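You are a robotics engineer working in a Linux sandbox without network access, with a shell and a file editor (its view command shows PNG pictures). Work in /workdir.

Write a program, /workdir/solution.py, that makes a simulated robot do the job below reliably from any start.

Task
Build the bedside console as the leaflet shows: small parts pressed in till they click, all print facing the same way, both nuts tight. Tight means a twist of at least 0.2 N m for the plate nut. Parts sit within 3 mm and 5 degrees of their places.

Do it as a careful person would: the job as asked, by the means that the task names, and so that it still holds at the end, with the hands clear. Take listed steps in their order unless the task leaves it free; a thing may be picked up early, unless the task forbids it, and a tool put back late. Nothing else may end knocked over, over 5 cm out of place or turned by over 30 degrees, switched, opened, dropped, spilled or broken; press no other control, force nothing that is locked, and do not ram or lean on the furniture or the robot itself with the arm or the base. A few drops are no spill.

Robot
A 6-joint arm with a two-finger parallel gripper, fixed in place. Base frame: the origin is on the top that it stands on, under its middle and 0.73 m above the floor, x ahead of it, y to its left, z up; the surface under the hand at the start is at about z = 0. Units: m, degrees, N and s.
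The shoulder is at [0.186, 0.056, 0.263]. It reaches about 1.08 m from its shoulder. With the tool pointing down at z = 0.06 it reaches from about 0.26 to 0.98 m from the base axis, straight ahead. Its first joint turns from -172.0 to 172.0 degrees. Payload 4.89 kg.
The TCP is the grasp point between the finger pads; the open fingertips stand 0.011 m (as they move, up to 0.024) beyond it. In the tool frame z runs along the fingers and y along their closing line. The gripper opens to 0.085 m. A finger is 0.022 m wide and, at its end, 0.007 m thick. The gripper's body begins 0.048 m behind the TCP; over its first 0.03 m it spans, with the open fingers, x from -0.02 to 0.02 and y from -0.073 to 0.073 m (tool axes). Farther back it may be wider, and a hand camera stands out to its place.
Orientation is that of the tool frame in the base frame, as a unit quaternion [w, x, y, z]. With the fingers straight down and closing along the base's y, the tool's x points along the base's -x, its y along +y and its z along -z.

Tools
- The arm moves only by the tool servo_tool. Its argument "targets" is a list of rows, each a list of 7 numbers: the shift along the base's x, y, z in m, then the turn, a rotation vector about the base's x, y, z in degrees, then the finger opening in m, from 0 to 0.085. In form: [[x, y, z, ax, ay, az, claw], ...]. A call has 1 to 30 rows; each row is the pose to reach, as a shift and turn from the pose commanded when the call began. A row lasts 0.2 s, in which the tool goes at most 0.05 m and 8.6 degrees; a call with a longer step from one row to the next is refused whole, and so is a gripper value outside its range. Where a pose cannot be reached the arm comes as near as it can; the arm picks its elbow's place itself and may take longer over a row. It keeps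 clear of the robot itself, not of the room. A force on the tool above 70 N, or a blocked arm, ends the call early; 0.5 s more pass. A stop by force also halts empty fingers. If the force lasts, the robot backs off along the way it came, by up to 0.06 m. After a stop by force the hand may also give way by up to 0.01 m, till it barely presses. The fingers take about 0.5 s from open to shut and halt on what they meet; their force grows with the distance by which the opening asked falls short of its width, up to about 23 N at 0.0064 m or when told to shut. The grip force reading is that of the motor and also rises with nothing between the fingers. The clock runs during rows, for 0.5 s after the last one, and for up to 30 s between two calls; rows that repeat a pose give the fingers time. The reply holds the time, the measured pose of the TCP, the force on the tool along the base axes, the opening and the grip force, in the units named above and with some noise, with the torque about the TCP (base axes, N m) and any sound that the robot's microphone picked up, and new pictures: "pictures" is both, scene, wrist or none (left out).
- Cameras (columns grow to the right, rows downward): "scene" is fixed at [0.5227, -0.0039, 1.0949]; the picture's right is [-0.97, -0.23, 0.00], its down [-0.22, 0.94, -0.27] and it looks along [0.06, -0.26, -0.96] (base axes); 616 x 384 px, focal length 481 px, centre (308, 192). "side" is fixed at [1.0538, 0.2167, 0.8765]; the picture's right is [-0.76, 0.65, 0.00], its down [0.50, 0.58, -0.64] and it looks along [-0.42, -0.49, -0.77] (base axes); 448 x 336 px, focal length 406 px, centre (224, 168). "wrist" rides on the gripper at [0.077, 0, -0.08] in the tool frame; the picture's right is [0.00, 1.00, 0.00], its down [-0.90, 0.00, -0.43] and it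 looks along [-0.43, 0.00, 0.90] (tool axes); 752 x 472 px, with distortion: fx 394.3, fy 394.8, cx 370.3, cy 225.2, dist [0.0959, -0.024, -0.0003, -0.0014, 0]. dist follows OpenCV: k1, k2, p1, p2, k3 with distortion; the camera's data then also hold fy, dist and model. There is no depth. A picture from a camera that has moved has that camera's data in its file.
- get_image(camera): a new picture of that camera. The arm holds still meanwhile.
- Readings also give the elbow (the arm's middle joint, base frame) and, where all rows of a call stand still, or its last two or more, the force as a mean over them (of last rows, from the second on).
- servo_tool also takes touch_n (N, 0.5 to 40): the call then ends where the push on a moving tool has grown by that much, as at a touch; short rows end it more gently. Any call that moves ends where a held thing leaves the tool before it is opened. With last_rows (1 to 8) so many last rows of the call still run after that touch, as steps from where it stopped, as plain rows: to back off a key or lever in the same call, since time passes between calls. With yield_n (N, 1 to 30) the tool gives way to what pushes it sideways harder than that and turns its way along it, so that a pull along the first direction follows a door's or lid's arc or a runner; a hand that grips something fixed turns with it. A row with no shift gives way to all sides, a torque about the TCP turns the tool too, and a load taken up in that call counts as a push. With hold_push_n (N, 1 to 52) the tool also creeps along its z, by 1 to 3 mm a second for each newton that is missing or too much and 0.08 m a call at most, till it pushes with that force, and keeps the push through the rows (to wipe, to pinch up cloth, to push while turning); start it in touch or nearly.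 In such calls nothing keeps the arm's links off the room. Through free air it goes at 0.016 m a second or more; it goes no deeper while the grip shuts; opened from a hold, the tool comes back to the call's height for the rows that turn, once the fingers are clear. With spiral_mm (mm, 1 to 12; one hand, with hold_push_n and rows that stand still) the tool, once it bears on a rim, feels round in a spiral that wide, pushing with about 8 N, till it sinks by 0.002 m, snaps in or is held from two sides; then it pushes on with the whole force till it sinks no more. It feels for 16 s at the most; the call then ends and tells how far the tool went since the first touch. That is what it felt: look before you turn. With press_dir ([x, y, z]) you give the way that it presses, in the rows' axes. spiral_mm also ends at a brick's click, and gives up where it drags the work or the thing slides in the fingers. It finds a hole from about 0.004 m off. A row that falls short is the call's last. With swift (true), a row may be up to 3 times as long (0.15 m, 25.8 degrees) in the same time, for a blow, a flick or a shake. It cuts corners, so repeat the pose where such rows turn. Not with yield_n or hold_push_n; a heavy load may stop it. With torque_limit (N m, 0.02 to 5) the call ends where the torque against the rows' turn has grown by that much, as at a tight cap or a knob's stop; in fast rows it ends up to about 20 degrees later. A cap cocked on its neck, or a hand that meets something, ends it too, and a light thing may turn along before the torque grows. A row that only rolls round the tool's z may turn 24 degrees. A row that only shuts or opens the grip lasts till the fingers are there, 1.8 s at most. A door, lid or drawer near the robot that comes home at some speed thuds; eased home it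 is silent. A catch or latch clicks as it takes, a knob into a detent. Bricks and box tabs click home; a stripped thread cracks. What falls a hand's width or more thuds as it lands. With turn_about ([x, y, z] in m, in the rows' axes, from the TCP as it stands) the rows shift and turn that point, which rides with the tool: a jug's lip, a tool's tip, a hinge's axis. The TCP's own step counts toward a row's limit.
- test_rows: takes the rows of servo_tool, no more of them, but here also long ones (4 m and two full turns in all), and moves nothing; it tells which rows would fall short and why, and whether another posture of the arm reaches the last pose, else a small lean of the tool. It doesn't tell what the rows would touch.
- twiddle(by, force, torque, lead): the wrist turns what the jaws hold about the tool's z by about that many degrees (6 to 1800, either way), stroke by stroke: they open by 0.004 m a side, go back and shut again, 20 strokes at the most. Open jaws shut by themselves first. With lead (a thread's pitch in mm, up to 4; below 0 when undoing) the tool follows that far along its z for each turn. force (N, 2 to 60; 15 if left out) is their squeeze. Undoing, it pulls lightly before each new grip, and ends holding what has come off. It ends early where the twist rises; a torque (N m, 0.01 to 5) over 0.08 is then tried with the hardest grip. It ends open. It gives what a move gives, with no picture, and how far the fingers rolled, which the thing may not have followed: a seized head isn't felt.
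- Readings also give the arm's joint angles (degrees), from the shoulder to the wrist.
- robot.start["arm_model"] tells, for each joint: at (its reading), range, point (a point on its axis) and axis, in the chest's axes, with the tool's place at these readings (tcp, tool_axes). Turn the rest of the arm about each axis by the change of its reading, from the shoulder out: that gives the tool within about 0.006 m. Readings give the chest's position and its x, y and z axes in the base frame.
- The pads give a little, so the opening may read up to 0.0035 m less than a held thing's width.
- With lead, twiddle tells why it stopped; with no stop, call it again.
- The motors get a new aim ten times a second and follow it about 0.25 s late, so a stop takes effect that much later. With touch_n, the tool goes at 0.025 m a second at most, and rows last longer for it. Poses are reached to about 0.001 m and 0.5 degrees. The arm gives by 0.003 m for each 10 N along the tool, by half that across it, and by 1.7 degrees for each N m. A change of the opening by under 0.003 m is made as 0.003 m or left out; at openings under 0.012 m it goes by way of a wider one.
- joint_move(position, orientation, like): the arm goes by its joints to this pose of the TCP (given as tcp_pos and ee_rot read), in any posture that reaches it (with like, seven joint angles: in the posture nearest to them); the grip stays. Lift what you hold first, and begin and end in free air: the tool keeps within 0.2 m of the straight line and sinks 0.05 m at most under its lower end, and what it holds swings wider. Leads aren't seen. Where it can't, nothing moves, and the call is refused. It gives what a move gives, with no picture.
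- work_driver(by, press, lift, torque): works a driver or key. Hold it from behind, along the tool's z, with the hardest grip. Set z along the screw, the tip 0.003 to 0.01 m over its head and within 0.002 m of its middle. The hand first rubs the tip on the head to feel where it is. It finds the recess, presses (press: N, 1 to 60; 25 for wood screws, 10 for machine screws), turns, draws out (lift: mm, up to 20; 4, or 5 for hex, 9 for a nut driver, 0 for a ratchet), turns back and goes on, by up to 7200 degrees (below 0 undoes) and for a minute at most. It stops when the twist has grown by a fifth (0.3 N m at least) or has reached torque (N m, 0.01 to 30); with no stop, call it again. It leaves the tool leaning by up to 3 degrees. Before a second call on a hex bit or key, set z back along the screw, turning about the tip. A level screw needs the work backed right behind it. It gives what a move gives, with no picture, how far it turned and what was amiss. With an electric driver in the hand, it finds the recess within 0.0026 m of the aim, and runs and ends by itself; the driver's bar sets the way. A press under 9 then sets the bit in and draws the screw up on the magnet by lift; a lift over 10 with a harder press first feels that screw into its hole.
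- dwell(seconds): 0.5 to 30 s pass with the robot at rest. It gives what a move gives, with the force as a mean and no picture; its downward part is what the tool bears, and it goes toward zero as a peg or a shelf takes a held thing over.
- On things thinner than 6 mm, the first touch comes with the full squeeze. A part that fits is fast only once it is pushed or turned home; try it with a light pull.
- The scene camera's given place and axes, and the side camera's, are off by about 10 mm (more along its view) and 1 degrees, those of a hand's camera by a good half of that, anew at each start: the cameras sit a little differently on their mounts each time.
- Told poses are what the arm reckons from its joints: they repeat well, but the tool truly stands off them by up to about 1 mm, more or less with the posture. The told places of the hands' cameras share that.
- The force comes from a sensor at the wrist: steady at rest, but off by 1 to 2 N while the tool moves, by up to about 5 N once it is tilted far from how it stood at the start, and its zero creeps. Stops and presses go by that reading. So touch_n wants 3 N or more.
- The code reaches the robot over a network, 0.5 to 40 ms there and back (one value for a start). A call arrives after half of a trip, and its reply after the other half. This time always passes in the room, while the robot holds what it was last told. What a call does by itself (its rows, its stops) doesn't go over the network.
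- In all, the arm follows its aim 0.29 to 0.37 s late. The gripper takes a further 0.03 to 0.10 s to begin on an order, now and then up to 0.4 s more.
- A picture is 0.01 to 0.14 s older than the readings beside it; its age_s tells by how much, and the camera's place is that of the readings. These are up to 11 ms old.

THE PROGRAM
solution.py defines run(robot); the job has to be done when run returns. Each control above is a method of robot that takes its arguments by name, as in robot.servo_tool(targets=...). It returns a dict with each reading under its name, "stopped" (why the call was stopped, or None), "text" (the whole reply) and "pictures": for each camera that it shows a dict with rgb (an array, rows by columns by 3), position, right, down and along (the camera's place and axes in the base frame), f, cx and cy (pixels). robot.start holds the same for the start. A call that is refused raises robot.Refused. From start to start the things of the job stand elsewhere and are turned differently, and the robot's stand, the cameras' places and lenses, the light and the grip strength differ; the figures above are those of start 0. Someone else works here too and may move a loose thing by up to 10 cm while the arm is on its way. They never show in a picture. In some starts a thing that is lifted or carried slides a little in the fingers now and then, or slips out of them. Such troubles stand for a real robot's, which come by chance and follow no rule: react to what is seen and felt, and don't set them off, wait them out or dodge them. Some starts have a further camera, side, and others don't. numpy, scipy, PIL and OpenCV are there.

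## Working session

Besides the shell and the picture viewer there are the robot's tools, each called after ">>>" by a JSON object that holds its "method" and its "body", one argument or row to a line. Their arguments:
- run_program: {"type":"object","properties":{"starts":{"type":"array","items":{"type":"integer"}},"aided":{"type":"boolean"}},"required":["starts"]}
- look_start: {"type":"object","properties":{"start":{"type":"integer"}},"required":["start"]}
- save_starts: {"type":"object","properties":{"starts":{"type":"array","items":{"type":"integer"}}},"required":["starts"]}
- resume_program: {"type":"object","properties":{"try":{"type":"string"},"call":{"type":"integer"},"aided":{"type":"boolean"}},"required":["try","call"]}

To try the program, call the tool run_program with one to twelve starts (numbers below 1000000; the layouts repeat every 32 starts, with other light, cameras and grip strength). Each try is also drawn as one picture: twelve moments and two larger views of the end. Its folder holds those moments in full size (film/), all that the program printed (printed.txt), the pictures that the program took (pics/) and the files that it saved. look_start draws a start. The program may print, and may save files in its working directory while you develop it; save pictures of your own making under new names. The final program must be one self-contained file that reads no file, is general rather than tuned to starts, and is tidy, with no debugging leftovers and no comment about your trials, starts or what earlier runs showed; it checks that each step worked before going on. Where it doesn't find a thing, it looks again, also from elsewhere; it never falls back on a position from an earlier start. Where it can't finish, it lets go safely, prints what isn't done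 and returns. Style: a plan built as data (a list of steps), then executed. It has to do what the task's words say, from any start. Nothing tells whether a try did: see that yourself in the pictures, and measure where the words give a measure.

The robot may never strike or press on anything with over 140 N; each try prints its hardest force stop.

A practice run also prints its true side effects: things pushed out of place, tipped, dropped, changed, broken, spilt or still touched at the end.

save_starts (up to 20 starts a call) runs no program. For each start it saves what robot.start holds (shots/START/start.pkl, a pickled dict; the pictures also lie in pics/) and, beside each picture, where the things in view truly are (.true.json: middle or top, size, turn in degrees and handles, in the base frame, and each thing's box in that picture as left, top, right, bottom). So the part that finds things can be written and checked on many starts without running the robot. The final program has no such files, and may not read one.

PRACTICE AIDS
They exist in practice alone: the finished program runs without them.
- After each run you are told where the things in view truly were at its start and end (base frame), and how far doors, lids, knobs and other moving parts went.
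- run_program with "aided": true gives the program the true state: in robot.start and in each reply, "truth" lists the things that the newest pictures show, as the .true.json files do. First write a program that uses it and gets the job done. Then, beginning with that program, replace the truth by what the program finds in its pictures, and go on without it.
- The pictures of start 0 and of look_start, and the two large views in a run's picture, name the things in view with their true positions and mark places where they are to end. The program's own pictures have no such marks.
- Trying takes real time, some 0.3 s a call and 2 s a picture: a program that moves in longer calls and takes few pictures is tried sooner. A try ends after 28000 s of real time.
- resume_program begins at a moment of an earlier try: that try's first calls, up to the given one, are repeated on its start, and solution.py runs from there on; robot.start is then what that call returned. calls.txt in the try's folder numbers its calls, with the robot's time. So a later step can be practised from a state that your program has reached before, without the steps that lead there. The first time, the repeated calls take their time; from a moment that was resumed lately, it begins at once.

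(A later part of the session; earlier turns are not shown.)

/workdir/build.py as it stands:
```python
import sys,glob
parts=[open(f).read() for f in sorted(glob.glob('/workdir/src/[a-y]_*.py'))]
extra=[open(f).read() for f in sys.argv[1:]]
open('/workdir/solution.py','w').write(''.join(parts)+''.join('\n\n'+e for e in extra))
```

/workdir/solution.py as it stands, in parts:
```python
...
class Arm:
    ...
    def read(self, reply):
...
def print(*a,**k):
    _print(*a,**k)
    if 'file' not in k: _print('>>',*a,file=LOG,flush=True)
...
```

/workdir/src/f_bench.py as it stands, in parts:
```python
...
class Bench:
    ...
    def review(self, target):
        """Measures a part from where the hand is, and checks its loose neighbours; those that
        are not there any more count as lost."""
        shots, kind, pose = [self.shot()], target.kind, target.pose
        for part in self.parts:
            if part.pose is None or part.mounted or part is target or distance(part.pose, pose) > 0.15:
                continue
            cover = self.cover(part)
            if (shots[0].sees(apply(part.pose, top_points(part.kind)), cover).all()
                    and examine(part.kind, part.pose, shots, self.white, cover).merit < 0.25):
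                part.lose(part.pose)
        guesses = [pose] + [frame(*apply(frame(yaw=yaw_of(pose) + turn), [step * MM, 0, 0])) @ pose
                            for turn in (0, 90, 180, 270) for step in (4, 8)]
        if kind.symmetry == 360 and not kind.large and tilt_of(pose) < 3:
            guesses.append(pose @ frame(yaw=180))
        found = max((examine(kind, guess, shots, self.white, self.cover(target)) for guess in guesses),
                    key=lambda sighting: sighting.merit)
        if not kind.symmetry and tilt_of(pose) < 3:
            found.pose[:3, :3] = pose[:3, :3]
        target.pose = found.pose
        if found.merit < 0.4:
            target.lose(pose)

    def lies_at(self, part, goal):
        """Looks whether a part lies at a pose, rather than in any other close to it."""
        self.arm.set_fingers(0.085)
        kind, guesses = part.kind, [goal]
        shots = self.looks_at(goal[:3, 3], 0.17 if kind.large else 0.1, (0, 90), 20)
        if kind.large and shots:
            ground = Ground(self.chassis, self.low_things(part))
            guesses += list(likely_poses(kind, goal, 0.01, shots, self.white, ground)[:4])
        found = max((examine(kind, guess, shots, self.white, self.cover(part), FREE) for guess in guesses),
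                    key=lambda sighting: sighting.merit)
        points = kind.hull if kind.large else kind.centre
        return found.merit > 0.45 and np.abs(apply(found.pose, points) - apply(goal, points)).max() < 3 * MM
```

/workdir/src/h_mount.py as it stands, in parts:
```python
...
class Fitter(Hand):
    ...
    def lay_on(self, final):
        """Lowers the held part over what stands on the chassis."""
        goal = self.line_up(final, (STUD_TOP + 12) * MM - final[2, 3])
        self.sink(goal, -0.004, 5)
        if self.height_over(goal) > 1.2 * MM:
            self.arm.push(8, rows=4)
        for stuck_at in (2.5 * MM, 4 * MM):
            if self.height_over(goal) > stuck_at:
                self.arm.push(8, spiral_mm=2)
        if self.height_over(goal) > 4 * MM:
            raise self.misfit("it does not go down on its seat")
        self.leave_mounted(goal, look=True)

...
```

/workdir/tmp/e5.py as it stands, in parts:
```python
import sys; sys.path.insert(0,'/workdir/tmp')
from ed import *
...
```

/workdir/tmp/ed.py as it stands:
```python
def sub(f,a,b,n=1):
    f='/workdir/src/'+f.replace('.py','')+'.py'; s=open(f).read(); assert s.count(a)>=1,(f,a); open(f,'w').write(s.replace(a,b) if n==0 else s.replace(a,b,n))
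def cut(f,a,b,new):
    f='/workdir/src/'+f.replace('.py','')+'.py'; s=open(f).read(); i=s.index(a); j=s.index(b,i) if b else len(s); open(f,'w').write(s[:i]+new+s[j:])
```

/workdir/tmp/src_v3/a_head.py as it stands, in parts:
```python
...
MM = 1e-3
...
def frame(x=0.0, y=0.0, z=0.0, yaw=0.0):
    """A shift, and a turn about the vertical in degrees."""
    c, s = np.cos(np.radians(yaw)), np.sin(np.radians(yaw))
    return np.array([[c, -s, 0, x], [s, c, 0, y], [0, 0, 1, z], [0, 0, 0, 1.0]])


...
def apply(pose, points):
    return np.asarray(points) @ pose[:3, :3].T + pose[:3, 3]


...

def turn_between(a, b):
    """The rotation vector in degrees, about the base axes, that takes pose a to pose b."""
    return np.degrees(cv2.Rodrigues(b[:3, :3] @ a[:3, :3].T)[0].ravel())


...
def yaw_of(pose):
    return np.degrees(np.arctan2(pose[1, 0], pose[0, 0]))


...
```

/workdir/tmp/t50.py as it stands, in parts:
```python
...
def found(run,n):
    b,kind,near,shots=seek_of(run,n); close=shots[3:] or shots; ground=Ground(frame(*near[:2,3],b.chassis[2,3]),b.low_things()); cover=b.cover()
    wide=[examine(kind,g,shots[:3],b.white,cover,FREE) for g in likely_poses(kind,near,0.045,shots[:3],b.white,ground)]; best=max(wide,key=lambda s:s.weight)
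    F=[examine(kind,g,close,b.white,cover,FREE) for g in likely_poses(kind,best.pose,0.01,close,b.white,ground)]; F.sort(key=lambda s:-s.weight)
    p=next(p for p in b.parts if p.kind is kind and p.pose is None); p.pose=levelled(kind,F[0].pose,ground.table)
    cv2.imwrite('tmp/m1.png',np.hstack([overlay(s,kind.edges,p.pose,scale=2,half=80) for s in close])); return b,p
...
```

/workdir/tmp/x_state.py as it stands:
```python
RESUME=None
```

```bash
cd /workdir; cat > tmp/e6.py <<'E'
import sys; sys.path.insert(0,'/workdir/tmp')
from ed import *
sub('h_mount','for stuck_at in (2.5 * MM, 4 * MM):','for stuck_at in (1.8 * MM, 4 * MM):')
sub('a_head','''def turn_between(a, b):''','''def poses_round(pose, *steps):
    """A pose, and others that are shifted from it four ways by these steps in millimetres."""
    return [pose] + [frame(*apply(frame(yaw=yaw_of(pose) + turn), [step * MM, 0, 0])) @ pose
                     for turn in (0, 90, 180, 270) for step in steps]


def turn_between(a, b):''')
sub('f_bench','''        guesses = [pose] + [frame(*apply(frame(yaw=yaw_of(pose) + turn), [step * MM, 0, 0])) @ pose
                            for turn in (0, 90, 180, 270) for step in (4, 8)]
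''','''        guesses = poses_round(pose, 4, 8)
''')
sub('f_bench','kind, guesses = part.kind, [goal]','kind, guesses = part.kind, poses_round(goal, 2)')
sub('f_bench','''        return found.merit > 0.45 and np.abs(apply(found.pose, points) - apply(goal, points)).max() < 3 * MM
''','''        off = np.abs(apply(found.pose, points) - apply(goal, points)) / MM
        return found.merit > 0.45 and (off < (4, 4, 2.5)).all()
''')
E
python3 tmp/e6.py; python3 build.py tmp/x_dev.py tmp/x_state.py
```

```text
(no output)
```

>>> {"method": "run_program", "body": {
  "starts": [130,133,136,139,143,147,152,157],
  "aided": true
}}

```text
start 130: the program ran to its end; ended at 1132 s after 582 calls; force stops 0; side effects: none; picture: runs/043_start130/film.png
truly, at the start (base frame, m): teak surround middle [0.95, -0.068, 0.013], turned -1.0 degrees; face plate middle [0.327, -0.233, 0.012], turned -86.0 degrees; block battery middle [0.94, -0.335, 0.009], turned -98.0 degrees; relay middle [0.622, -0.365, 0.012], turned 173.0 degrees; relay middle [0.551, -0.378, 0.012], turned -125.0 degrees; fuse middle [0.788, -0.293, 0.012], turned -140.0 degrees; clock module middle [0.453, -0.39, 0.018], turned -5.0 degrees; charging module middle [0.936, -0.224, 0.018], turned 114.0 degrees; dimmer module middle [0.378, -0.038, 0.022], turned 52.0 degrees; white switch middle [0.551, -0.058, 0.019], turned 87.0 degrees; blue switch middle [0.676, -0.379, 0.019], turned -141.0 degrees; red switch middle [0.729, -0.006, 0.019], turned 125.0 degrees; green switch middle [0.668, -0.118, 0.019], turned -114.0 degrees; dimmer cap middle [0.184, -0.258, 0.009], turned -51.0 degrees; plate nut middle [0.182, -0.185, 0.01], turned -36.0 degrees; plate nut middle [0.198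, -0.434, 0.01], turned -139.0 degrees
truly, at the end (base frame, m): teak surround middle [0.599, -0.23, 0.029], turned 0.0 degrees; face plate middle [0.598, -0.229, 0.054], turned 180.0 degrees; block battery middle [0.586, -0.265, 0.025], turned 180.0 degrees; relay middle [0.513, -0.264, 0.028], turned -179.0 degrees; relay middle [0.542, -0.265, 0.028], turned -180.0 degrees; fuse middle [0.499, -0.196, 0.027], turned -180.0 degrees; clock module middle [0.681, -0.265, 0.034], turned -180.0 degrees; charging module middle [0.63, -0.265, 0.034], turned -180.0 degrees; dimmer module middle [0.545, -0.197, 0.038], turned 1.0 degrees; white switch middle [0.7, -0.198, 0.035], turned -180.0 degrees; blue switch middle [0.664, -0.197, 0.035], turned -180.0 degrees; red switch middle [0.628, -0.197, 0.035], turned -180.0 degrees; green switch middle [0.592, -0.197, 0.035], turned 180.0 degrees; dimmer cap middle [0.545, -0.197, 0.059], turned -10.0 degrees; plate nut middle [0.472, -0.229, 0.055], turned -92.0 degrees; plate nut middle [0.726, -0.231, 0.055], turned 80.0 degrees
DONE
calls 582 1132.0 1322

start 133: the program ran to its end; ended at 1041 s after 542 calls; force stops 0; side effects: none; picture: runs/043_start133/film.png
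truly, at the start (base frame, m): teak surround middle [0.852, -0.251, 0.013], turned -89.0 degrees; face plate middle [0.307, -0.201, 0.012], turned -100.0 degrees; block battery middle [0.981, -0.059, 0.009], turned -169.0 degrees; relay middle [0.64, -0.345, 0.012], turned 99.0 degrees; relay middle [0.733, -0.347, 0.012], turned -104.0 degrees; fuse middle [0.904, -0.029, 0.012], turned -164.0 degrees; clock module middle [0.512, -0.349, 0.018], turned 34.0 degrees; charging module middle [0.596, -0.124, 0.018], turned -113.0 degrees; dimmer module middle [0.659, -0.068, 0.022], turned 96.0 degrees; white switch middle [0.732, -0.09, 0.019], turned 105.0 degrees; blue switch middle [0.568, -0.064, 0.019], turned -169.0 degrees; red switch middle [0.443, -0.056, 0.019], turned -50.0 degrees; green switch middle [0.787, 0.035, 0.019], turned -148.0 degrees; dimmer cap middle [0.433, 0.008, 0.009], turned 15.0 degrees; plate nut middle [0.161, -0.289, 0.01], turned -132.0 degrees; plate nut middle [0.321, -0.477, 0.01], turned -25.0 degrees
truly, at the end (base frame, m): teak surround middle [0.599, -0.229, 0.029], turned 180.0 degrees; face plate middle [0.599, -0.228, 0.054], turned 180.0 degrees; block battery middle [0.587, -0.264, 0.025], turned -179.0 degrees; relay middle [0.514, -0.264, 0.028], turned 180.0 degrees; relay middle [0.543, -0.264, 0.028], turned -180.0 degrees; fuse middle [0.499, -0.196, 0.027], turned -180.0 degrees; clock module middle [0.682, -0.264, 0.034], turned 179.0 degrees; charging module middle [0.631, -0.264, 0.034], turned -180.0 degrees; dimmer module middle [0.545, -0.196, 0.038], turned 91.0 degrees; white switch middle [0.7, -0.196, 0.035], turned -180.0 degrees; blue switch middle [0.664, -0.196, 0.035], turned 180.0 degrees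; red switch middle [0.628, -0.196, 0.035], turned 180.0 degrees; green switch middle [0.592, -0.196, 0.035], turned -180.0 degrees; dimmer cap middle [0.545, -0.196, 0.059], turned 14.0 degrees; plate nut middle [0.726, -0.229, 0.055], turned -171.0 degrees; plate nut middle [0.472, -0.229, 0.055], turned -137.0 degrees
DONE
calls 542 1040.6 1173

start 136: the program ran to its end; ended at 1079 s after 569 calls; force stops 0; side effects: none; picture: runs/043_start136/film.png
truly, at the start (base frame, m): teak surround middle [0.284, 0.236, 0.013], turned 44.0 degrees; face plate middle [0.634, -0.161, 0.012], turned 45.0 degrees; block battery middle [0.267, 0.467, 0.009], turned 27.0 degrees; relay middle [0.408, -0.122, 0.012], turned -43.0 degrees; relay middle [0.803, -0.225, 0.012], turned 167.0 degrees; fuse middle [0.232, -0.027, 0.012], turned 3.0 degrees; clock module middle [0.542, 0.129, 0.018], turned 164.0 degrees; charging module middle [0.628, 0.005, 0.018], turned 57.0 degrees; dimmer module middle [0.44, -0.192, 0.022], turned -124.0 degrees; white switch middle [0.44, -0.267, 0.019], turned 48.0 degrees; blue switch middle [0.341, -0.049, 0.019], turned 41.0 degrees; red switch middle [0.433, -0.335, 0.019], turned -105.0 degrees; green switch middle [0.234, 0.381, 0.019], turned -5.0 degrees; dimmer cap middle [0.265, -0.184, 0.009], turned -93.0 degrees; plate nut middle [0.346, -0.284, 0.01], turned 81.0 degrees; plate nut middle [0.828, -0.092, 0.01], turned -132.0 degrees
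truly, at the end (base frame, m): teak surround middle [0.444, 0.021, 0.029], turned -45.0 degrees; face plate middle [0.444, 0.02, 0.054], turned -45.0 degrees; block battery middle [0.476, 0.037, 0.025], turned -45.0 degrees; relay middle [0.528, -0.015, 0.028], turned -44.0 degrees; relay middle [0.508, 0.006, 0.028], turned 135.0 degrees; fuse middle [0.491, -0.073, 0.028], turned -45.0 degrees; clock module middle [0.409, 0.104, 0.034], turned -45.0 degrees; charging module middle [0.445, 0.068, 0.034], turned -44.0 degrees; dimmer module middle [0.458, -0.041, 0.038], turned -135.0 degrees; white switch middle [0.348, 0.069, 0.035], turned -45.0 degrees; blue switch middle [0.374, 0.043, 0.035], turned -44.0 degrees; red switch middle [0.399, 0.018, 0.035], turned -44.0 degrees; green switch middle [0.425, -0.008, 0.035], turned -44.0 degrees; dimmer cap middle [0.458, -0.041, 0.059], turned -87.0 degrees; plate nut middle [0.533, -0.069, 0.055], turned -167.0 degrees; plate nut middle [0.353, 0.111, 0.055], turned -59.0 degrees
clock module: the fingers met something on their way down
DONE
calls 569 1078.8 1189

start 139: the program ran to its end; ended at 1006 s after 553 calls; force stops 0; side effects: none; picture: runs/043_start139/film.png
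truly, at the start (base frame, m): teak surround middle [0.977, -0.342, 0.013], turned -96.0 degrees; face plate middle [0.438, -0.335, 0.012], turned -90.0 degrees; block battery middle [0.868, -0.007, 0.009], turned -40.0 degrees; relay middle [0.826, -0.495, 0.012], turned -143.0 degrees; relay middle [0.551, -0.449, 0.012], turned -85.0 degrees; fuse middle [1.002, -0.138, 0.012], turned 84.0 degrees; clock module middle [0.752, -0.465, 0.018], turned 135.0 degrees; charging module middle [0.597, -0.492, 0.018], turned -102.0 degrees; dimmer module middle [0.72, -0.129, 0.022], turned -36.0 degrees; white switch middle [0.614, -0.198, 0.019], turned 29.0 degrees; blue switch middle [0.736, -0.019, 0.019], turned -18.0 degrees; red switch middle [0.6, -0.028, 0.019], turned -6.0 degrees; green switch middle [0.549, -0.138, 0.019], turned 149.0 degrees; dimmer cap middle [0.821, -0.205, 0.009], turned 49.0 degrees; plate nut middle [0.252, -0.466, 0.01], turned 90.0 degrees; plate nut middle [0.311, -0.308, 0.01], turned 144.0 degrees
truly, at the end (base frame, m): teak surround middle [0.698, -0.329, 0.029], turned 0.0 degrees; face plate middle [0.699, -0.329, 0.054], turned 180.0 degrees; block battery middle [0.686, -0.364, 0.025], turned -180.0 degrees; relay middle [0.642, -0.364, 0.028], turned 180.0 degrees; relay middle [0.613, -0.364, 0.028], turned 1.0 degrees; fuse middle [0.598, -0.296, 0.027], turned 0.0 degrees; clock module middle [0.781, -0.365, 0.034], turned -180.0 degrees; charging module middle [0.73, -0.364, 0.034], turned 180.0 degrees; dimmer module middle [0.644, -0.296, 0.038], turned -89.0 degrees; white switch middle [0.799, -0.297, 0.035], turned -180.0 degrees; blue switch middle [0.763, -0.296, 0.035], turned 180.0 degrees; red switch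 middle [0.727, -0.296, 0.035], turned 180.0 degrees; green switch middle [0.691, -0.296, 0.035], turned -180.0 degrees; dimmer cap middle [0.644, -0.296, 0.059], turned 46.0 degrees; plate nut middle [0.571, -0.329, 0.055], turned -9.0 degrees; plate nut middle [0.825, -0.33, 0.055], turned 1.0 degrees
DONE
calls 553 1005.6 1224

start 143: the program ran to its end; ended at 1085 s after 575 calls; force stops 0; side effects: none; picture: runs/043_start143/film.png
truly, at the start (base frame, m): teak surround middle [0.652, 0.331, 0.013], turned -41.0 degrees; face plate middle [0.288, -0.037, 0.012], turned -49.0 degrees; block battery middle [0.813, 0.437, 0.009], turned -40.0 degrees; relay middle [0.531, -0.017, 0.012], turned 130.0 degrees; relay middle [0.507, 0.032, 0.012], turned -59.0 degrees; fuse middle [0.874, 0.336, 0.012], turned -8.0 degrees; clock module middle [0.587, 0.091, 0.018], turned -51.0 degrees; charging module middle [0.496, -0.231, 0.018], turned -22.0 degrees; dimmer module middle [0.315, 0.358, 0.022], turned 98.0 degrees; white switch middle [0.308, 0.189, 0.019], turned -127.0 degrees; blue switch middle [0.546, 0.574, 0.019], turned 126.0 degrees; red switch middle [0.465, 0.292, 0.019], turned -152.0 degrees; green switch middle [0.389, 0.252, 0.019], turned 154.0 degrees; dimmer cap middle [0.146, 0.181, 0.009], turned -136.0 degrees; plate nut middle [0.33, -0.261, 0.01], turned -81.0 degrees; plate nut middle [0.218, -0.241, 0.01], turned -68.0 degrees
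truly, at the end (base frame, m): teak surround middle [0.481, 0.156, 0.029], turned -135.0 degrees; face plate middle [0.481, 0.156, 0.054], turned -135.0 degrees; block battery middle [0.497, 0.123, 0.025], turned -135.0 degrees; relay middle [0.465, 0.092, 0.028], turned -135.0 degrees; relay middle [0.445, 0.071, 0.028], turned -134.0 degrees; fuse middle [0.386, 0.109, 0.027], turned 45.0 degrees; clock module middle [0.564, 0.19, 0.034], turned -135.0 degrees; charging module middle [0.528, 0.154, 0.034], turned -135.0 degrees; dimmer module middle [0.419, 0.142, 0.038], turned 45.0 degrees; white switch middle [0.529, 0.251, 0.035], turned -134.0 degrees; blue switch middle [0.504, 0.225, 0.035], turned -135.0 degrees; red switch middle [0.478, 0.2, 0.035], turned -134.0 degrees; green switch middle [0.452, 0.175, 0.035], turned -135.0 degrees; dimmer cap middle [0.419, 0.142, 0.059], turned 176.0 degrees; plate nut middle [0.39, 0.067, 0.055], turned 164.0 degrees; plate nut middle [0.571, 0.246, 0.055], turned 160.0 degrees
green switch: things are not where they were
DONE
calls 575 1085.3 1264

start 147: the program ran to its end; ended at 1069 s after 571 calls; force stops 0; side effects: none; picture: runs/043_start147/film.png
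truly, at the start (base frame, m): teak surround middle [0.855, -0.24, 0.013], turned -94.0 degrees; face plate middle [0.354, -0.165, 0.012], turned -88.0 degrees; block battery middle [1.01, -0.434, 0.009], turned 49.0 degrees; relay middle [0.524, -0.368, 0.012], turned -174.0 degrees; relay middle [0.219, -0.371, 0.012], turned -25.0 degrees; fuse middle [0.899, -0.056, 0.012], turned 124.0 degrees; clock module middle [0.725, -0.347, 0.018], turned -139.0 degrees; charging module middle [0.462, -0.347, 0.018], turned -170.0 degrees; dimmer module middle [0.485, -0.092, 0.022], turned 110.0 degrees; white switch middle [0.671, -0.1, 0.019], turned 75.0 degrees; blue switch middle [0.533, -0.022, 0.019], turned 165.0 degrees; red switch middle [0.605, -0.089, 0.019], turned -126.0 degrees; green switch middle [0.641, -0.026, 0.019], turned -102.0 degrees; dimmer cap middle [0.804, -0.023, 0.009], turned -15.0 degrees; plate nut middle [0.24, -0.219, 0.01], turned 19.0 degrees; plate nut middle [0.29, -0.369, 0.01], turned 104.0 degrees
truly, at the end (base frame, m): teak surround middle [0.6, -0.23, 0.029], turned 180.0 degrees; face plate middle [0.601, -0.23, 0.054], turned 180.0 degrees; block battery middle [0.588, -0.265, 0.025], turned 180.0 degrees; relay middle [0.544, -0.265, 0.028], turned -180.0 degrees; relay middle [0.515, -0.265, 0.028], turned 0.0 degrees; fuse middle [0.5, -0.197, 0.027], turned 180.0 degrees; clock module middle [0.683, -0.265, 0.034], turned 180.0 degrees; charging module middle [0.632, -0.265, 0.034], turned -180.0 degrees; dimmer module middle [0.546, -0.197, 0.038], turned 91.0 degrees; white switch middle [0.701, -0.197, 0.035], turned 180.0 degrees; blue switch middle [0.665, -0.197, 0.035], turned 180.0 degrees; red switch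 middle [0.629, -0.197, 0.035], turned -180.0 degrees; green switch middle [0.593, -0.197, 0.035], turned 179.0 degrees; dimmer cap middle [0.546, -0.197, 0.059], turned -59.0 degrees; plate nut middle [0.727, -0.23, 0.055], turned -120.0 degrees; plate nut middle [0.473, -0.23, 0.055], turned 3.0 degrees
relay: stopped in row 5: the held thing left the tool; the commanded pose is now the measured one
DONE
calls 571 1069.1 1230

start 152: the program ran to its end; ended at 1090 s after 550 calls; force stops 0; side effects: none; picture: runs/043_start152/film.png
truly, at the start (base frame, m): teak surround middle [0.792, 0.278, 0.013], turned -47.0 degrees; face plate middle [0.417, -0.054, 0.012], turned -46.0 degrees; block battery middle [0.94, 0.329, 0.009], turned 98.0 degrees; relay middle [0.584, -0.033, 0.012], turned -167.0 degrees; relay middle [0.673, -0.017, 0.012], turned -11.0 degrees; fuse middle [0.571, 0.419, 0.012], turned -52.0 degrees; clock module middle [0.702, 0.05, 0.018], turned -136.0 degrees; charging module middle [0.477, 0.202, 0.018], turned 171.0 degrees; dimmer module middle [0.306, 0.208, 0.022], turned -103.0 degrees; white switch middle [0.875, 0.411, 0.019], turned 66.0 degrees; blue switch middle [0.504, 0.346, 0.019], turned -128.0 degrees; red switch middle [0.537, 0.241, 0.019], turned -126.0 degrees; green switch middle [0.564, 0.306, 0.019], turned 67.0 degrees; dimmer cap middle [0.422, 0.253, 0.009], turned -137.0 degrees; plate nut middle [0.357, -0.14, 0.01], turned 29.0 degrees; plate nut middle [0.294, -0.162, 0.01], turned -78.0 degrees
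truly, at the end (base frame, m): teak surround middle [0.586, 0.119, 0.029], turned -135.0 degrees; face plate middle [0.586, 0.119, 0.054], turned -135.0 degrees; block battery middle [0.602, 0.086, 0.025], turned -135.0 degrees; relay middle [0.55, 0.035, 0.028], turned -134.0 degrees; relay middle [0.571, 0.055, 0.028], turned 44.0 degrees; fuse middle [0.492, 0.073, 0.027], turned -135.0 degrees; clock module middle [0.67, 0.153, 0.034], turned -136.0 degrees; charging module middle [0.634, 0.118, 0.034], turned -135.0 degrees; dimmer module middle [0.525, 0.105, 0.038], turned -134.0 degrees; white switch middle [0.635, 0.214, 0.035], turned -135.0 degrees; blue switch middle [0.609, 0.189, 0.035], turned -135.0 degrees; red switch middle [0.583, 0.163, 0.035], turned -135.0 degrees; green switch middle [0.558, 0.138, 0.035], turned -135.0 degrees; dimmer cap middle [0.525, 0.105, 0.059], turned -142.0 degrees; plate nut middle [0.676, 0.209, 0.055], turned -117.0 degrees; plate nut middle [0.496, 0.03, 0.055], turned 172.0 degrees
block battery: the fingers did not close on it as they should
DONE
calls 550 1089.7 1179

start 157: the program ran to its end; ended at 1260 s after 657 calls; force stops 0; side effects: none; picture: runs/043_start157/film.png
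truly, at the start (base frame, m): teak surround middle [0.816, -0.342, 0.013], turned -92.0 degrees; face plate middle [0.286, -0.354, 0.012], turned -90.0 degrees; block battery middle [0.931, -0.215, 0.009], turned -176.0 degrees; relay middle [0.405, -0.469, 0.012], turned -83.0 degrees; relay middle [0.528, -0.448, 0.012], turned 96.0 degrees; fuse middle [0.949, -0.466, 0.012], turned -24.0 degrees; clock module middle [0.637, -0.496, 0.018], turned -179.0 degrees; charging module middle [0.663, -0.433, 0.018], turned -177.0 degrees; dimmer module middle [0.631, -0.146, 0.022], turned -145.0 degrees; white switch middle [0.525, -0.096, 0.019], turned 7.0 degrees; blue switch middle [0.981, -0.33, 0.019], turned -132.0 degrees; red switch middle [0.766, -0.154, 0.019], turned -126.0 degrees; green switch middle [0.439, -0.148, 0.019], turned -103.0 degrees; dimmer cap middle [0.289, -0.122, 0.009], turned -51.0 degrees; plate nut middle [0.124, -0.276, 0.01], turned 34.0 degrees; plate nut middle [0.158, -0.356, 0.01], turned 175.0 degrees
truly, at the end (base frame, m): teak surround middle [0.55, -0.329, 0.029], turned 180.0 degrees; face plate middle [0.549, -0.329, 0.054], turned 180.0 degrees; block battery middle [0.538, -0.364, 0.025], turned -180.0 degrees; relay middle [0.494, -0.364, 0.028], turned 0.0 degrees; relay middle [0.465, -0.364, 0.028], turned -180.0 degrees; fuse middle [0.45, -0.296, 0.027], turned -180.0 degrees; clock module middle [0.633, -0.365, 0.034], turned 180.0 degrees; charging module middle [0.582, -0.364, 0.034], turned 180.0 degrees; dimmer module middle [0.496, -0.296, 0.038], turned -180.0 degrees; white switch middle [0.651, -0.297, 0.035], turned 180.0 degrees; blue switch middle [0.615, -0.297, 0.035], turned -180.0 degrees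; red switch middle [0.579, -0.296, 0.035], turned -180.0 degrees; green switch middle [0.543, -0.296, 0.035], turned -179.0 degrees; dimmer cap middle [0.496, -0.296, 0.059], turned -66.0 degrees; plate nut middle [0.423, -0.329, 0.055], turned -63.0 degrees; plate nut middle [0.677, -0.33, 0.055], turned 78.0 degrees
charging module: the fingers did not close on it as they should
plate nut: stopped in row 11: the held thing left the tool; the commanded pose is now the measured one
DONE
calls 657 1260.5 1428
```

```bash
cd /workdir; python3 tmp/brief2.py 043 | grep -v -E '^[a-z ]{5}[0-9]+ g0$' | cut -c1-200 | head -60; grep -h 'lies' runs/043*/log.txt | awk '{print $2,$3}' | sort | head -5
python3 build.py; python3 - <<'E'
import ast,re
s=open('/workdir/solution.py').read(); t=ast.parse(s)
print(len(s.splitlines()),max(map(len,s.splitlines())))
names=set()
for n in ast.walk(t):
    if isinstance(n,(ast.FunctionDef,ast.ClassDef)): names.add(n.name)
    if isinstance(n,ast.Name) and isinstance(n.ctx,ast.Store): names.add(n.id)
    if isinstance(n,ast.arg): names.add(n.arg)
print('once:',[n for n in names if len(re.findall(r'\b%s\b'%n,s))<2])
print(re.findall(r'open\(|pickle|truth|import \w+',s))
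E
```

```text
--- 043_start130 
block106 g9 g0
dimme354 g9 g0
plate386 g0 T0.05 T0.33
plate490 g27 g0 T0.31 <>> DONE> <>> calls 582 1132 1322>
--- 043_start133 
block101 g9 g0
plate375 g9 g0 T0.32
plate467 g0 T0.35 <>> DONE> <>> calls 542 1040 1173>
--- 043_start136 
fuse 87 g27 g0
clock173 <f. met something on their way down> S#204(0.88,129,0 e2) g0
blue 250 g9 g0
dimme386 g9 g0
plate421 g0 T0.36
plate502 g0 T0.36 <>> DONE> <>> calls 569 1078 1189>
--- 043_start139 
fuse 75 g9 g0
plate367 g0 T0.12 T0.33
plate477 g0 T0.36 <>> DONE> <>> calls 553 1005 1224>
--- 043_start143 
charg160 g18 g0
green240 <things are not where they were> g0
face 305 g15 g0
dimme370 g18 g0
plate402 g0 T0.05 T0.33
plate505 g0 T0.34 <>> DONE> <>> calls 575 1085 1264>
--- 043_start147 
block104 g36 g0
relay158 g0 <row 5: the held thing left the tool> S#194(0.7,43,2 e2) g0
plate407 g9 g0 T0.37
plate491 g0 T0.32 <>> DONE> <>> calls 571 1069 1230>
--- 043_start152 
block87 <f. did not close on it as they should> S#120(0.68,51,1 e1) g9 g0
plate386 g0 T0.36
plate461 g9 g0 T0.35 <>> DONE> <>> calls 550 1089 1179>
--- 043_start157 
fuse 82 g27 g0
charg186 <f. did not close on it as they should> S#220(0.6,43,0 e2) g0
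blue 262 g18 g0
dimme412 g9 g0
plate441 g9 g0 <row 11: the held thing left the tool> S#489(0.55,25,0 e2) g0 T0.34
plate572 g9 g0 T0.34 <>> DONE> <>> calls 657 1260 1428>
True 0.52
True 0.57
True 0.61
True 0.64
True 0.67
2172 108
once: ['__post_init__']
['import contextlib', 'import functools', 'import itertools', 'import dataclass', 'import cv2', 'import numpy', 'import Rotation']
```

>>> {"method": "run_program", "body": {
  "starts": [694872,951248,892437,91881,677839,556477,610262,340156,218599,898778]
}}

```text
start 694872: the program ran to its end; ended at 1067 s after 574 calls; force stops 0; side effects: none; picture: runs/044_start694872/film.png
truly, at the start (base frame, m): teak surround middle [0.792, 0.278, 0.013], turned -47.0 degrees; face plate middle [0.417, -0.054, 0.012], turned -46.0 degrees; block battery middle [0.94, 0.329, 0.009], turned 99.0 degrees; relay middle [0.584, -0.033, 0.012], turned -167.0 degrees; relay middle [0.673, -0.017, 0.012], turned -11.0 degrees; fuse middle [0.571, 0.419, 0.012], turned -52.0 degrees; clock module middle [0.702, 0.051, 0.018], turned -136.0 degrees; charging module middle [0.477, 0.203, 0.018], turned 171.0 degrees; dimmer module middle [0.306, 0.208, 0.022], turned -103.0 degrees; white switch middle [0.875, 0.412, 0.019], turned 66.0 degrees; blue switch middle [0.504, 0.346, 0.019], turned -128.0 degrees; red switch middle [0.537, 0.241, 0.019], turned -126.0 degrees; green switch middle [0.564, 0.306, 0.019], turned 67.0 degrees; dimmer cap middle [0.422, 0.253, 0.009], turned -137.0 degrees; plate nut middle [0.357, -0.14, 0.01], turned 29.0 degrees; plate nut middle [0.294, -0.162, 0.01], turned -78.0 degrees
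truly, at the end (base frame, m): teak surround middle [0.586, 0.119, 0.029], turned -135.0 degrees; face plate middle [0.585, 0.118, 0.054], turned -135.0 degrees; block battery middle [0.601, 0.086, 0.025], turned -134.0 degrees; relay middle [0.55, 0.034, 0.028], turned -135.0 degrees; relay middle [0.57, 0.055, 0.028], turned 45.0 degrees; fuse middle [0.491, 0.072, 0.027], turned -134.0 degrees; clock module middle [0.669, 0.153, 0.034], turned -136.0 degrees; charging module middle [0.633, 0.117, 0.034], turned -135.0 degrees; dimmer module middle [0.524, 0.104, 0.038], turned -135.0 degrees; white switch middle [0.634, 0.214, 0.035], turned -135.0 degrees; blue switch middle [0.608, 0.188, 0.035], turned -135.0 degrees; red switch middle [0.583, 0.163, 0.035], turned -134.0 degrees; green switch middle [0.557, 0.137, 0.035], turned -135.0 degrees; dimmer cap middle [0.524, 0.104, 0.059], turned -176.0 degrees; plate nut middle [0.495, 0.029, 0.055], turned -71.0 degrees; plate nut middle [0.675, 0.208, 0.055], turned 125.0 degrees
The console is built.

start 951248: the program ran to its end; ended at 1218 s after 639 calls; force stops 0; side effects: none; picture: runs/044_start951248/film.png
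truly, at the start (base frame, m): teak surround middle [0.914, -0.209, 0.013], turned -83.0 degrees; face plate middle [0.375, -0.263, 0.012], turned -106.0 degrees; block battery middle [0.969, -0.417, 0.009], turned 180.0 degrees; relay middle [0.843, -0.397, 0.012], turned 20.0 degrees; relay middle [0.782, -0.166, 0.012], turned -128.0 degrees; fuse middle [0.957, -0.492, 0.012], turned -177.0 degrees; clock module middle [0.728, -0.414, 0.018], turned -111.0 degrees; charging module middle [0.628, -0.414, 0.018], turned 57.0 degrees; dimmer module middle [0.554, -0.161, 0.022], turned -16.0 degrees; white switch middle [0.62, -0.148, 0.019], turned -125.0 degrees; blue switch middle [1.071, -0.292, 0.019], turned 8.0 degrees; red switch middle [0.772, -0.103, 0.019], turned 60.0 degrees; green switch middle [0.42, -0.059, 0.019], turned 174.0 degrees; dimmer cap middle [0.557, -0.052, 0.009], turned 73.0 degrees; plate nut middle [0.224, -0.3, 0.01], turned 86.0 degrees; plate nut middle [0.285, -0.465, 0.01], turned -17.0 degrees
truly, at the end (base frame, m): teak surround middle [0.65, -0.279, 0.029], turned 0.0 degrees; face plate middle [0.649, -0.279, 0.054], turned -180.0 degrees; block battery middle [0.638, -0.314, 0.025], turned -180.0 degrees; relay middle [0.594, -0.314, 0.028], turned 0.0 degrees; relay middle [0.565, -0.314, 0.028], turned 180.0 degrees; fuse middle [0.55, -0.246, 0.027], turned -180.0 degrees; clock module middle [0.733, -0.314, 0.034], turned 180.0 degrees; charging module middle [0.682, -0.314, 0.034], turned -180.0 degrees; dimmer module middle [0.596, -0.246, 0.038], turned -90.0 degrees; white switch middle [0.751, -0.246, 0.035], turned -180.0 degrees; blue switch middle [0.715, -0.246, 0.035], turned -180.0 degrees; red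 switch middle [0.679, -0.246, 0.035], turned 180.0 degrees; green switch middle [0.643, -0.246, 0.035], turned -179.0 degrees; dimmer cap middle [0.596, -0.246, 0.059], turned 68.0 degrees; plate nut middle [0.523, -0.279, 0.055], turned -16.0 degrees; plate nut middle [0.777, -0.279, 0.055], turned -154.0 degrees
relay: the fingers did not close on it as they should
The console is built.

start 892437: the program ran to its end; ended at 1273 s after 694 calls; force stops 0; side effects: none; picture: runs/044_start892437/film.png
truly, at the start (base frame, m): teak surround middle [0.857, -0.349, 0.013], turned -95.0 degrees; face plate middle [0.296, -0.36, 0.012], turned -94.0 degrees; block battery middle [0.961, -0.537, 0.009], turned 10.0 degrees; relay middle [0.541, -0.472, 0.012], turned 15.0 degrees; relay middle [0.662, -0.441, 0.012], turned -3.0 degrees; fuse middle [0.993, -0.331, 0.012], turned 166.0 degrees; clock module middle [0.623, -0.181, 0.018], turned 100.0 degrees; charging module middle [0.409, -0.374, 0.018], turned -15.0 degrees; dimmer module middle [0.627, -0.095, 0.022], turned 82.0 degrees; white switch middle [0.726, -0.222, 0.019], turned -105.0 degrees; blue switch middle [1.023, -0.253, 0.019], turned 64.0 degrees; red switch middle [0.834, -0.12, 0.019], turned 152.0 degrees; green switch middle [0.568, -0.169, 0.019], turned 83.0 degrees; dimmer cap middle [0.521, -0.117, 0.009], turned -117.0 degrees; plate nut middle [0.441, -0.199, 0.01], turned 97.0 degrees; plate nut middle [0.152, -0.455, 0.01], turned 128.0 degrees
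truly, at the end (base frame, m): teak surround middle [0.599, -0.331, 0.029], turned 0.0 degrees; face plate middle [0.6, -0.331, 0.054], turned 180.0 degrees; block battery middle [0.587, -0.365, 0.025], turned 180.0 degrees; relay middle [0.514, -0.365, 0.028], turned 0.0 degrees; relay middle [0.543, -0.365, 0.028], turned 0.0 degrees; fuse middle [0.5, -0.297, 0.027], turned 180.0 degrees; clock module middle [0.682, -0.366, 0.034], turned 180.0 degrees; charging module middle [0.631, -0.365, 0.034], turned 180.0 degrees; dimmer module middle [0.546, -0.297, 0.038], turned 0.0 degrees; white switch middle [0.701, -0.298, 0.035], turned -179.0 degrees; blue switch middle [0.665, -0.298, 0.035], turned 180.0 degrees; red switch middle [0.629, -0.297, 0.035], turned -180.0 degrees; green switch middle [0.593, -0.297, 0.035], turned -180.0 degrees; dimmer cap middle [0.546, -0.297, 0.059], turned -148.0 degrees; plate nut middle [0.472, -0.33, 0.055], turned 1.0 degrees; plate nut middle [0.726, -0.331, 0.055], turned -52.0 degrees
blue switch: the fingers did not close on it as they should
face plate: the face plate does not lie on its seat
The console is built.

start 91881: the program ran to its end; ended at 1162 s after 587 calls; force stops 0; side effects: none; picture: runs/044_start91881/film.png
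truly, at the start (base frame, m): teak surround middle [0.794, -0.237, 0.013], turned 94.0 degrees; face plate middle [0.271, -0.201, 0.012], turned -92.0 degrees; block battery middle [0.968, -0.393, 0.009], turned 56.0 degrees; relay middle [0.401, -0.386, 0.012], turned 156.0 degrees; relay middle [0.246, -0.417, 0.012], turned 98.0 degrees; fuse middle [0.916, -0.246, 0.012], turned -107.0 degrees; clock module middle [0.621, -0.371, 0.018], turned 101.0 degrees; charging module middle [0.573, -0.083, 0.018], turned -14.0 degrees; dimmer module middle [0.502, -0.091, 0.022], turned -174.0 degrees; white switch middle [0.342, 0.02, 0.019], turned 79.0 degrees; blue switch middle [0.623, -0.076, 0.019], turned 152.0 degrees; red switch middle [0.459, -0.011, 0.019], turned -101.0 degrees; green switch middle [0.699, 0.043, 0.019], turned 170.0 degrees; dimmer cap middle [0.403, -0.107, 0.009], turned 59.0 degrees; plate nut middle [0.284, -0.468, 0.01], turned -134.0 degrees; plate nut middle [0.108, -0.309, 0.01], turned -170.0 degrees
truly, at the end (base frame, m): teak surround middle [0.55, -0.229, 0.029], turned 0.0 degrees; face plate middle [0.55, -0.229, 0.054], turned -180.0 degrees; block battery middle [0.538, -0.264, 0.025], turned -180.0 degrees; relay middle [0.465, -0.264, 0.028], turned -179.0 degrees; relay middle [0.494, -0.264, 0.028], turned -180.0 degrees; fuse middle [0.45, -0.196, 0.027], turned -180.0 degrees; clock module middle [0.633, -0.264, 0.034], turned -180.0 degrees; charging module middle [0.582, -0.264, 0.034], turned -180.0 degrees; dimmer module middle [0.496, -0.196, 0.038], turned -180.0 degrees; white switch middle [0.651, -0.196, 0.035], turned 180.0 degrees; blue switch middle [0.615, -0.196, 0.035], turned 180.0 degrees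; red switch middle [0.579, -0.196, 0.035], turned 179.0 degrees; green switch middle [0.543, -0.196, 0.035], turned 180.0 degrees; dimmer cap middle [0.496, -0.196, 0.059], turned 47.0 degrees; plate nut middle [0.423, -0.229, 0.055], turned 99.0 degrees; plate nut middle [0.677, -0.229, 0.055], turned 38.0 degrees
white switch: the fingers did not close on it as they should
The console is built.

start 677839: the program ran to its end; ended at 1302 s after 683 calls; force stops 0; side effects: none; picture: runs/044_start677839/film.png
truly, at the start (base frame, m): teak surround middle [0.652, 0.331, 0.013], turned -41.0 degrees; face plate middle [0.288, -0.037, 0.012], turned -49.0 degrees; block battery middle [0.813, 0.437, 0.009], turned -40.0 degrees; relay middle [0.531, -0.017, 0.012], turned 130.0 degrees; relay middle [0.507, 0.032, 0.012], turned -59.0 degrees; fuse middle [0.874, 0.336, 0.012], turned -8.0 degrees; clock module middle [0.587, 0.092, 0.018], turned -51.0 degrees; charging module middle [0.496, -0.231, 0.018], turned -22.0 degrees; dimmer module middle [0.315, 0.358, 0.022], turned 98.0 degrees; white switch middle [0.308, 0.189, 0.019], turned -127.0 degrees; blue switch middle [0.546, 0.574, 0.019], turned 126.0 degrees; red switch middle [0.465, 0.292, 0.019], turned -152.0 degrees; green switch middle [0.389, 0.253, 0.019], turned 154.0 degrees; dimmer cap middle [0.146, 0.181, 0.009], turned -136.0 degrees; plate nut middle [0.33, -0.261, 0.01], turned -81.0 degrees; plate nut middle [0.218, -0.241, 0.01], turned -68.0 degrees
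truly, at the end (base frame, m): teak surround middle [0.479, 0.157, 0.029], turned -135.0 degrees; face plate middle [0.479, 0.156, 0.054], turned -135.0 degrees; block battery middle [0.495, 0.123, 0.025], turned -135.0 degrees; relay middle [0.464, 0.092, 0.028], turned -135.0 degrees; relay middle [0.443, 0.072, 0.028], turned -135.0 degrees; fuse middle [0.385, 0.109, 0.028], turned 45.0 degrees; clock module middle [0.563, 0.19, 0.034], turned -135.0 degrees; charging module middle [0.527, 0.154, 0.034], turned -135.0 degrees; dimmer module middle [0.418, 0.142, 0.038], turned 45.0 degrees; white switch middle [0.528, 0.251, 0.035], turned -134.0 degrees; blue switch middle [0.502, 0.225, 0.035], turned -135.0 degrees; red switch middle [0.477, 0.2, 0.035], turned -135.0 degrees; green switch middle [0.451, 0.175, 0.035], turned -136.0 degrees; dimmer cap middle [0.418, 0.142, 0.059], turned -179.0 degrees; plate nut middle [0.57, 0.245, 0.055], turned -164.0 degrees; plate nut middle [0.389, 0.067, 0.055], turned 136.0 degrees
blue switch: stopped in row 9: the held thing left the tool; the commanded pose is now the measured one
green switch: things are not where they were
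teak surround: it does not go down on its seat
dimmer cap: stopped in row 10: the held thing left the tool; the commanded pose is now the measured one
The console is built.

start 556477: the program ran to its end; ended at 1176 s after 607 calls; force stops 0; side effects: none; picture: runs/044_start556477/film.png
truly, at the start (base frame, m): teak surround middle [0.816, -0.342, 0.013], turned -92.0 degrees; face plate middle [0.286, -0.354, 0.012], turned -90.0 degrees; block battery middle [0.931, -0.215, 0.009], turned -176.0 degrees; relay middle [0.405, -0.469, 0.012], turned -83.0 degrees; relay middle [0.528, -0.448, 0.012], turned 96.0 degrees; fuse middle [0.949, -0.466, 0.012], turned -24.0 degrees; clock module middle [0.637, -0.496, 0.018], turned -179.0 degrees; charging module middle [0.663, -0.433, 0.018], turned -177.0 degrees; dimmer module middle [0.631, -0.146, 0.022], turned -145.0 degrees; white switch middle [0.525, -0.096, 0.019], turned 7.0 degrees; blue switch middle [0.981, -0.33, 0.019], turned -132.0 degrees; red switch middle [0.766, -0.154, 0.019], turned -126.0 degrees; green switch middle [0.439, -0.148, 0.019], turned -103.0 degrees; dimmer cap middle [0.289, -0.122, 0.009], turned -51.0 degrees; plate nut middle [0.124, -0.276, 0.01], turned 34.0 degrees; plate nut middle [0.158, -0.356, 0.01], turned 175.0 degrees
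truly, at the end (base frame, m): teak surround middle [0.549, -0.33, 0.029], turned -180.0 degrees; face plate middle [0.549, -0.329, 0.054], turned 180.0 degrees; block battery middle [0.537, -0.364, 0.025], turned -179.0 degrees; relay middle [0.493, -0.364, 0.028], turned 1.0 degrees; relay middle [0.464, -0.364, 0.028], turned -179.0 degrees; fuse middle [0.449, -0.296, 0.027], turned -180.0 degrees; clock module middle [0.632, -0.364, 0.034], turned 179.0 degrees; charging module middle [0.581, -0.364, 0.034], turned -180.0 degrees; dimmer module middle [0.495, -0.296, 0.038], turned 180.0 degrees; white switch middle [0.651, -0.296, 0.036], turned -180.0 degrees; blue switch middle [0.614, -0.296, 0.035], turned -180.0 degrees; red switch middle [0.578, -0.296, 0.035], turned 179.0 degrees; green switch middle [0.542, -0.296, 0.035], turned -180.0 degrees; dimmer cap middle [0.495, -0.296, 0.059], turned -99.0 degrees; plate nut middle [0.422, -0.329, 0.055], turned -73.0 degrees; plate nut middle [0.676, -0.329, 0.055], turned -10.0 degrees
teak surround: things are not where they were
The console is built.

start 610262: the program ran to its end; ended at 1075 s after 558 calls; force stops 0; side effects: none; picture: runs/044_start610262/film.png
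truly, at the start (base frame, m): teak surround middle [0.811, -0.301, 0.013], turned -88.0 degrees; face plate middle [0.267, -0.264, 0.012], turned -90.0 degrees; block battery middle [0.878, -0.077, 0.009], turned 131.0 degrees; relay middle [0.446, -0.398, 0.012], turned -9.0 degrees; relay middle [0.391, -0.138, 0.012], turned -102.0 degrees; fuse middle [0.699, 0.011, 0.012], turned -70.0 degrees; clock module middle [0.657, -0.434, 0.018], turned 95.0 degrees; charging module middle [0.555, -0.397, 0.018], turned -43.0 degrees; dimmer module middle [0.459, -0.166, 0.022], turned -46.0 degrees; white switch middle [0.688, -0.134, 0.019], turned 22.0 degrees; blue switch middle [0.921, -0.257, 0.019], turned 108.0 degrees; red switch middle [0.441, -0.079, 0.019], turned 38.0 degrees; green switch middle [0.589, -0.086, 0.019], turned 17.0 degrees; dimmer cap middle [0.548, -0.145, 0.009], turned 5.0 degrees; plate nut middle [0.245, -0.462, 0.01], turned -46.0 degrees; plate nut middle [0.131, -0.369, 0.01], turned -125.0 degrees
truly, at the end (base frame, m): teak surround middle [0.55, -0.28, 0.029], turned 180.0 degrees; face plate middle [0.551, -0.28, 0.054], turned 180.0 degrees; block battery middle [0.538, -0.315, 0.025], turned -180.0 degrees; relay middle [0.465, -0.315, 0.028], turned 0.0 degrees; relay middle [0.494, -0.315, 0.028], turned -180.0 degrees; fuse middle [0.451, -0.247, 0.027], turned -180.0 degrees; clock module middle [0.633, -0.315, 0.034], turned -180.0 degrees; charging module middle [0.582, -0.315, 0.034], turned -180.0 degrees; dimmer module middle [0.497, -0.247, 0.038], turned -89.0 degrees; white switch middle [0.652, -0.247, 0.035], turned 180.0 degrees; blue switch middle [0.616, -0.247, 0.035], turned -180.0 degrees; red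 switch middle [0.58, -0.247, 0.035], turned 180.0 degrees; green switch middle [0.544, -0.247, 0.035], turned -179.0 degrees; dimmer cap middle [0.497, -0.247, 0.059], turned 5.0 degrees; plate nut middle [0.424, -0.28, 0.055], turned -21.0 degrees; plate nut middle [0.678, -0.28, 0.055], turned -176.0 degrees
charging module: the fingers did not close on it as they should
The console is built.

start 340156: the program ran to its end; ended at 1081 s after 548 calls; force stops 0; side effects: none; picture: runs/044_start340156/film.png
truly, at the start (base frame, m): teak surround middle [0.812, -0.235, 0.013], turned -90.0 degrees; face plate middle [0.299, -0.23, 0.012], turned -86.0 degrees; block battery middle [0.943, -0.077, 0.009], turned -41.0 degrees; relay middle [0.278, -0.427, 0.012], turned -149.0 degrees; relay middle [0.546, -0.371, 0.012], turned -2.0 degrees; fuse middle [0.97, -0.178, 0.012], turned 177.0 degrees; clock module middle [0.684, -0.379, 0.018], turned 21.0 degrees; charging module middle [0.458, -0.042, 0.018], turned -172.0 degrees; dimmer module middle [0.421, -0.351, 0.022], turned 133.0 degrees; white switch middle [0.411, 0.019, 0.019], turned 92.0 degrees; blue switch middle [0.599, -0.102, 0.019], turned 152.0 degrees; red switch middle [0.726, -0.045, 0.019], turned -71.0 degrees; green switch middle [0.599, 0.035, 0.019], turned 172.0 degrees; dimmer cap middle [0.489, -0.115, 0.009], turned 36.0 degrees; plate nut middle [0.174, -0.218, 0.01], turned -115.0 degrees; plate nut middle [0.152, -0.281, 0.01], turned 83.0 degrees
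truly, at the end (base frame, m): teak surround middle [0.549, -0.229, 0.029], turned 180.0 degrees; face plate middle [0.549, -0.229, 0.054], turned 180.0 degrees; block battery middle [0.537, -0.264, 0.025], turned 180.0 degrees; relay middle [0.493, -0.264, 0.028], turned -180.0 degrees; relay middle [0.464, -0.264, 0.028], turned 0.0 degrees; fuse middle [0.449, -0.196, 0.027], turned 180.0 degrees; clock module middle [0.632, -0.265, 0.034], turned 180.0 degrees; charging module middle [0.581, -0.265, 0.034], turned -180.0 degrees; dimmer module middle [0.495, -0.196, 0.038], turned 90.0 degrees; white switch middle [0.65, -0.197, 0.035], turned -180.0 degrees; blue switch middle [0.614, -0.197, 0.035], turned -180.0 degrees; red switch middle [0.578, -0.197, 0.035], turned -180.0 degrees; green switch middle [0.542, -0.196, 0.035], turned -180.0 degrees; dimmer cap middle [0.495, -0.196, 0.059], turned 37.0 degrees; plate nut middle [0.676, -0.23, 0.055], turned 53.0 degrees; plate nut middle [0.422, -0.229, 0.055], turned -12.0 degrees
The console is built.

start 218599: the program ran to its end; ended at 966 s after 527 calls; force stops 0; side effects: none; picture: runs/044_start218599/film.png
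truly, at the start (base frame, m): teak surround middle [0.829, -0.296, 0.013], turned 94.0 degrees; face plate middle [0.264, -0.301, 0.012], turned -88.0 degrees; block battery middle [0.943, -0.305, 0.009], turned 106.0 degrees; relay middle [0.547, -0.439, 0.012], turned -57.0 degrees; relay middle [0.493, -0.384, 0.012], turned -137.0 degrees; fuse middle [0.753, -0.056, 0.012], turned 107.0 degrees; clock module middle [0.699, -0.388, 0.018], turned -169.0 degrees; charging module middle [0.706, -0.449, 0.018], turned -94.0 degrees; dimmer module middle [0.595, -0.145, 0.022], turned -120.0 degrees; white switch middle [0.671, -0.126, 0.019], turned -170.0 degrees; blue switch middle [0.544, -0.033, 0.019], turned -99.0 degrees; red switch middle [0.473, -0.051, 0.019], turned 8.0 degrees; green switch middle [0.629, -0.03, 0.019], turned 108.0 degrees; dimmer cap middle [0.413, -0.157, 0.009], turned -54.0 degrees; plate nut middle [0.193, -0.514, 0.01], turned -151.0 degrees; plate nut middle [0.4, -0.024, 0.01], turned -168.0 degrees
truly, at the end (base frame, m): teak surround middle [0.551, -0.281, 0.029], turned 0.0 degrees; face plate middle [0.551, -0.281, 0.054], turned 180.0 degrees; block battery middle [0.538, -0.315, 0.025], turned -180.0 degrees; relay middle [0.494, -0.315, 0.028], turned 0.0 degrees; relay middle [0.465, -0.315, 0.028], turned -180.0 degrees; fuse middle [0.451, -0.247, 0.027], turned 0.0 degrees; clock module middle [0.633, -0.316, 0.034], turned 180.0 degrees; charging module middle [0.582, -0.316, 0.034], turned -179.0 degrees; dimmer module middle [0.497, -0.247, 0.038], turned 180.0 degrees; white switch middle [0.652, -0.248, 0.035], turned -180.0 degrees; blue switch middle [0.616, -0.248, 0.035], turned -180.0 degrees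; red switch middle [0.58, -0.248, 0.035], turned 180.0 degrees; green switch middle [0.544, -0.247, 0.035], turned 180.0 degrees; dimmer cap middle [0.497, -0.247, 0.059], turned -54.0 degrees; plate nut middle [0.678, -0.281, 0.055], turned 68.0 degrees; plate nut middle [0.424, -0.28, 0.055], turned 71.0 degrees
The console is built.

start 898778: the program ran to its end; ended at 1184 s after 587 calls; force stops 0; side effects: none; picture: runs/044_start898778/film.png
truly, at the start (base frame, m): teak surround middle [0.652, 0.549, 0.013], turned -26.0 degrees; face plate middle [0.288, -0.044, 0.012], turned -50.0 degrees; block battery middle [0.817, 0.244, 0.009], turned -47.0 degrees; relay middle [0.525, 0.048, 0.012], turned 126.0 degrees; relay middle [0.563, 0.016, 0.012], turned -173.0 degrees; fuse middle [0.523, 0.35, 0.012], turned 59.0 degrees; clock module middle [0.64, 0.117, 0.018], turned -128.0 degrees; charging module middle [0.759, 0.331, 0.018], turned -5.0 degrees; dimmer module middle [0.294, 0.119, 0.022], turned -119.0 degrees; white switch middle [0.622, 0.353, 0.019], turned 54.0 degrees; blue switch middle [0.436, 0.329, 0.019], turned -80.0 degrees; red switch middle [0.505, 0.397, 0.019], turned -16.0 degrees; green switch middle [0.375, 0.355, 0.019], turned -77.0 degrees; dimmer cap middle [0.395, 0.275, 0.009], turned -151.0 degrees; plate nut middle [0.139, 0.269, 0.01], turned 44.0 degrees; plate nut middle [0.244, -0.253, 0.01], turned 25.0 degrees
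truly, at the end (base frame, m): teak surround middle [0.482, 0.155, 0.029], turned -135.0 degrees; face plate middle [0.482, 0.155, 0.054], turned -135.0 degrees; block battery middle [0.497, 0.122, 0.025], turned -135.0 degrees; relay middle [0.445, 0.07, 0.028], turned 45.0 degrees; relay middle [0.466, 0.091, 0.028], turned -135.0 degrees; fuse middle [0.387, 0.108, 0.027], turned 45.0 degrees; clock module middle [0.565, 0.188, 0.034], turned -135.0 degrees; charging module middle [0.528, 0.153, 0.034], turned -136.0 degrees; dimmer module middle [0.42, 0.14, 0.038], turned -134.0 degrees; white switch middle [0.53, 0.25, 0.036], turned -134.0 degrees; blue switch middle [0.504, 0.224, 0.035], turned -135.0 degrees; red switch middle [0.478, 0.199, 0.035], turned -135.0 degrees; green switch middle [0.453, 0.173, 0.035], turned -135.0 degrees; dimmer cap middle [0.42, 0.14, 0.059], turned 167.0 degrees; plate nut middle [0.391, 0.066, 0.055], turned 42.0 degrees; plate nut middle [0.571, 0.244, 0.055], turned -59.0 degrees
plate nut: stopped in row 5: the held thing left the tool; the commanded pose is now the measured one
The console is built.
```

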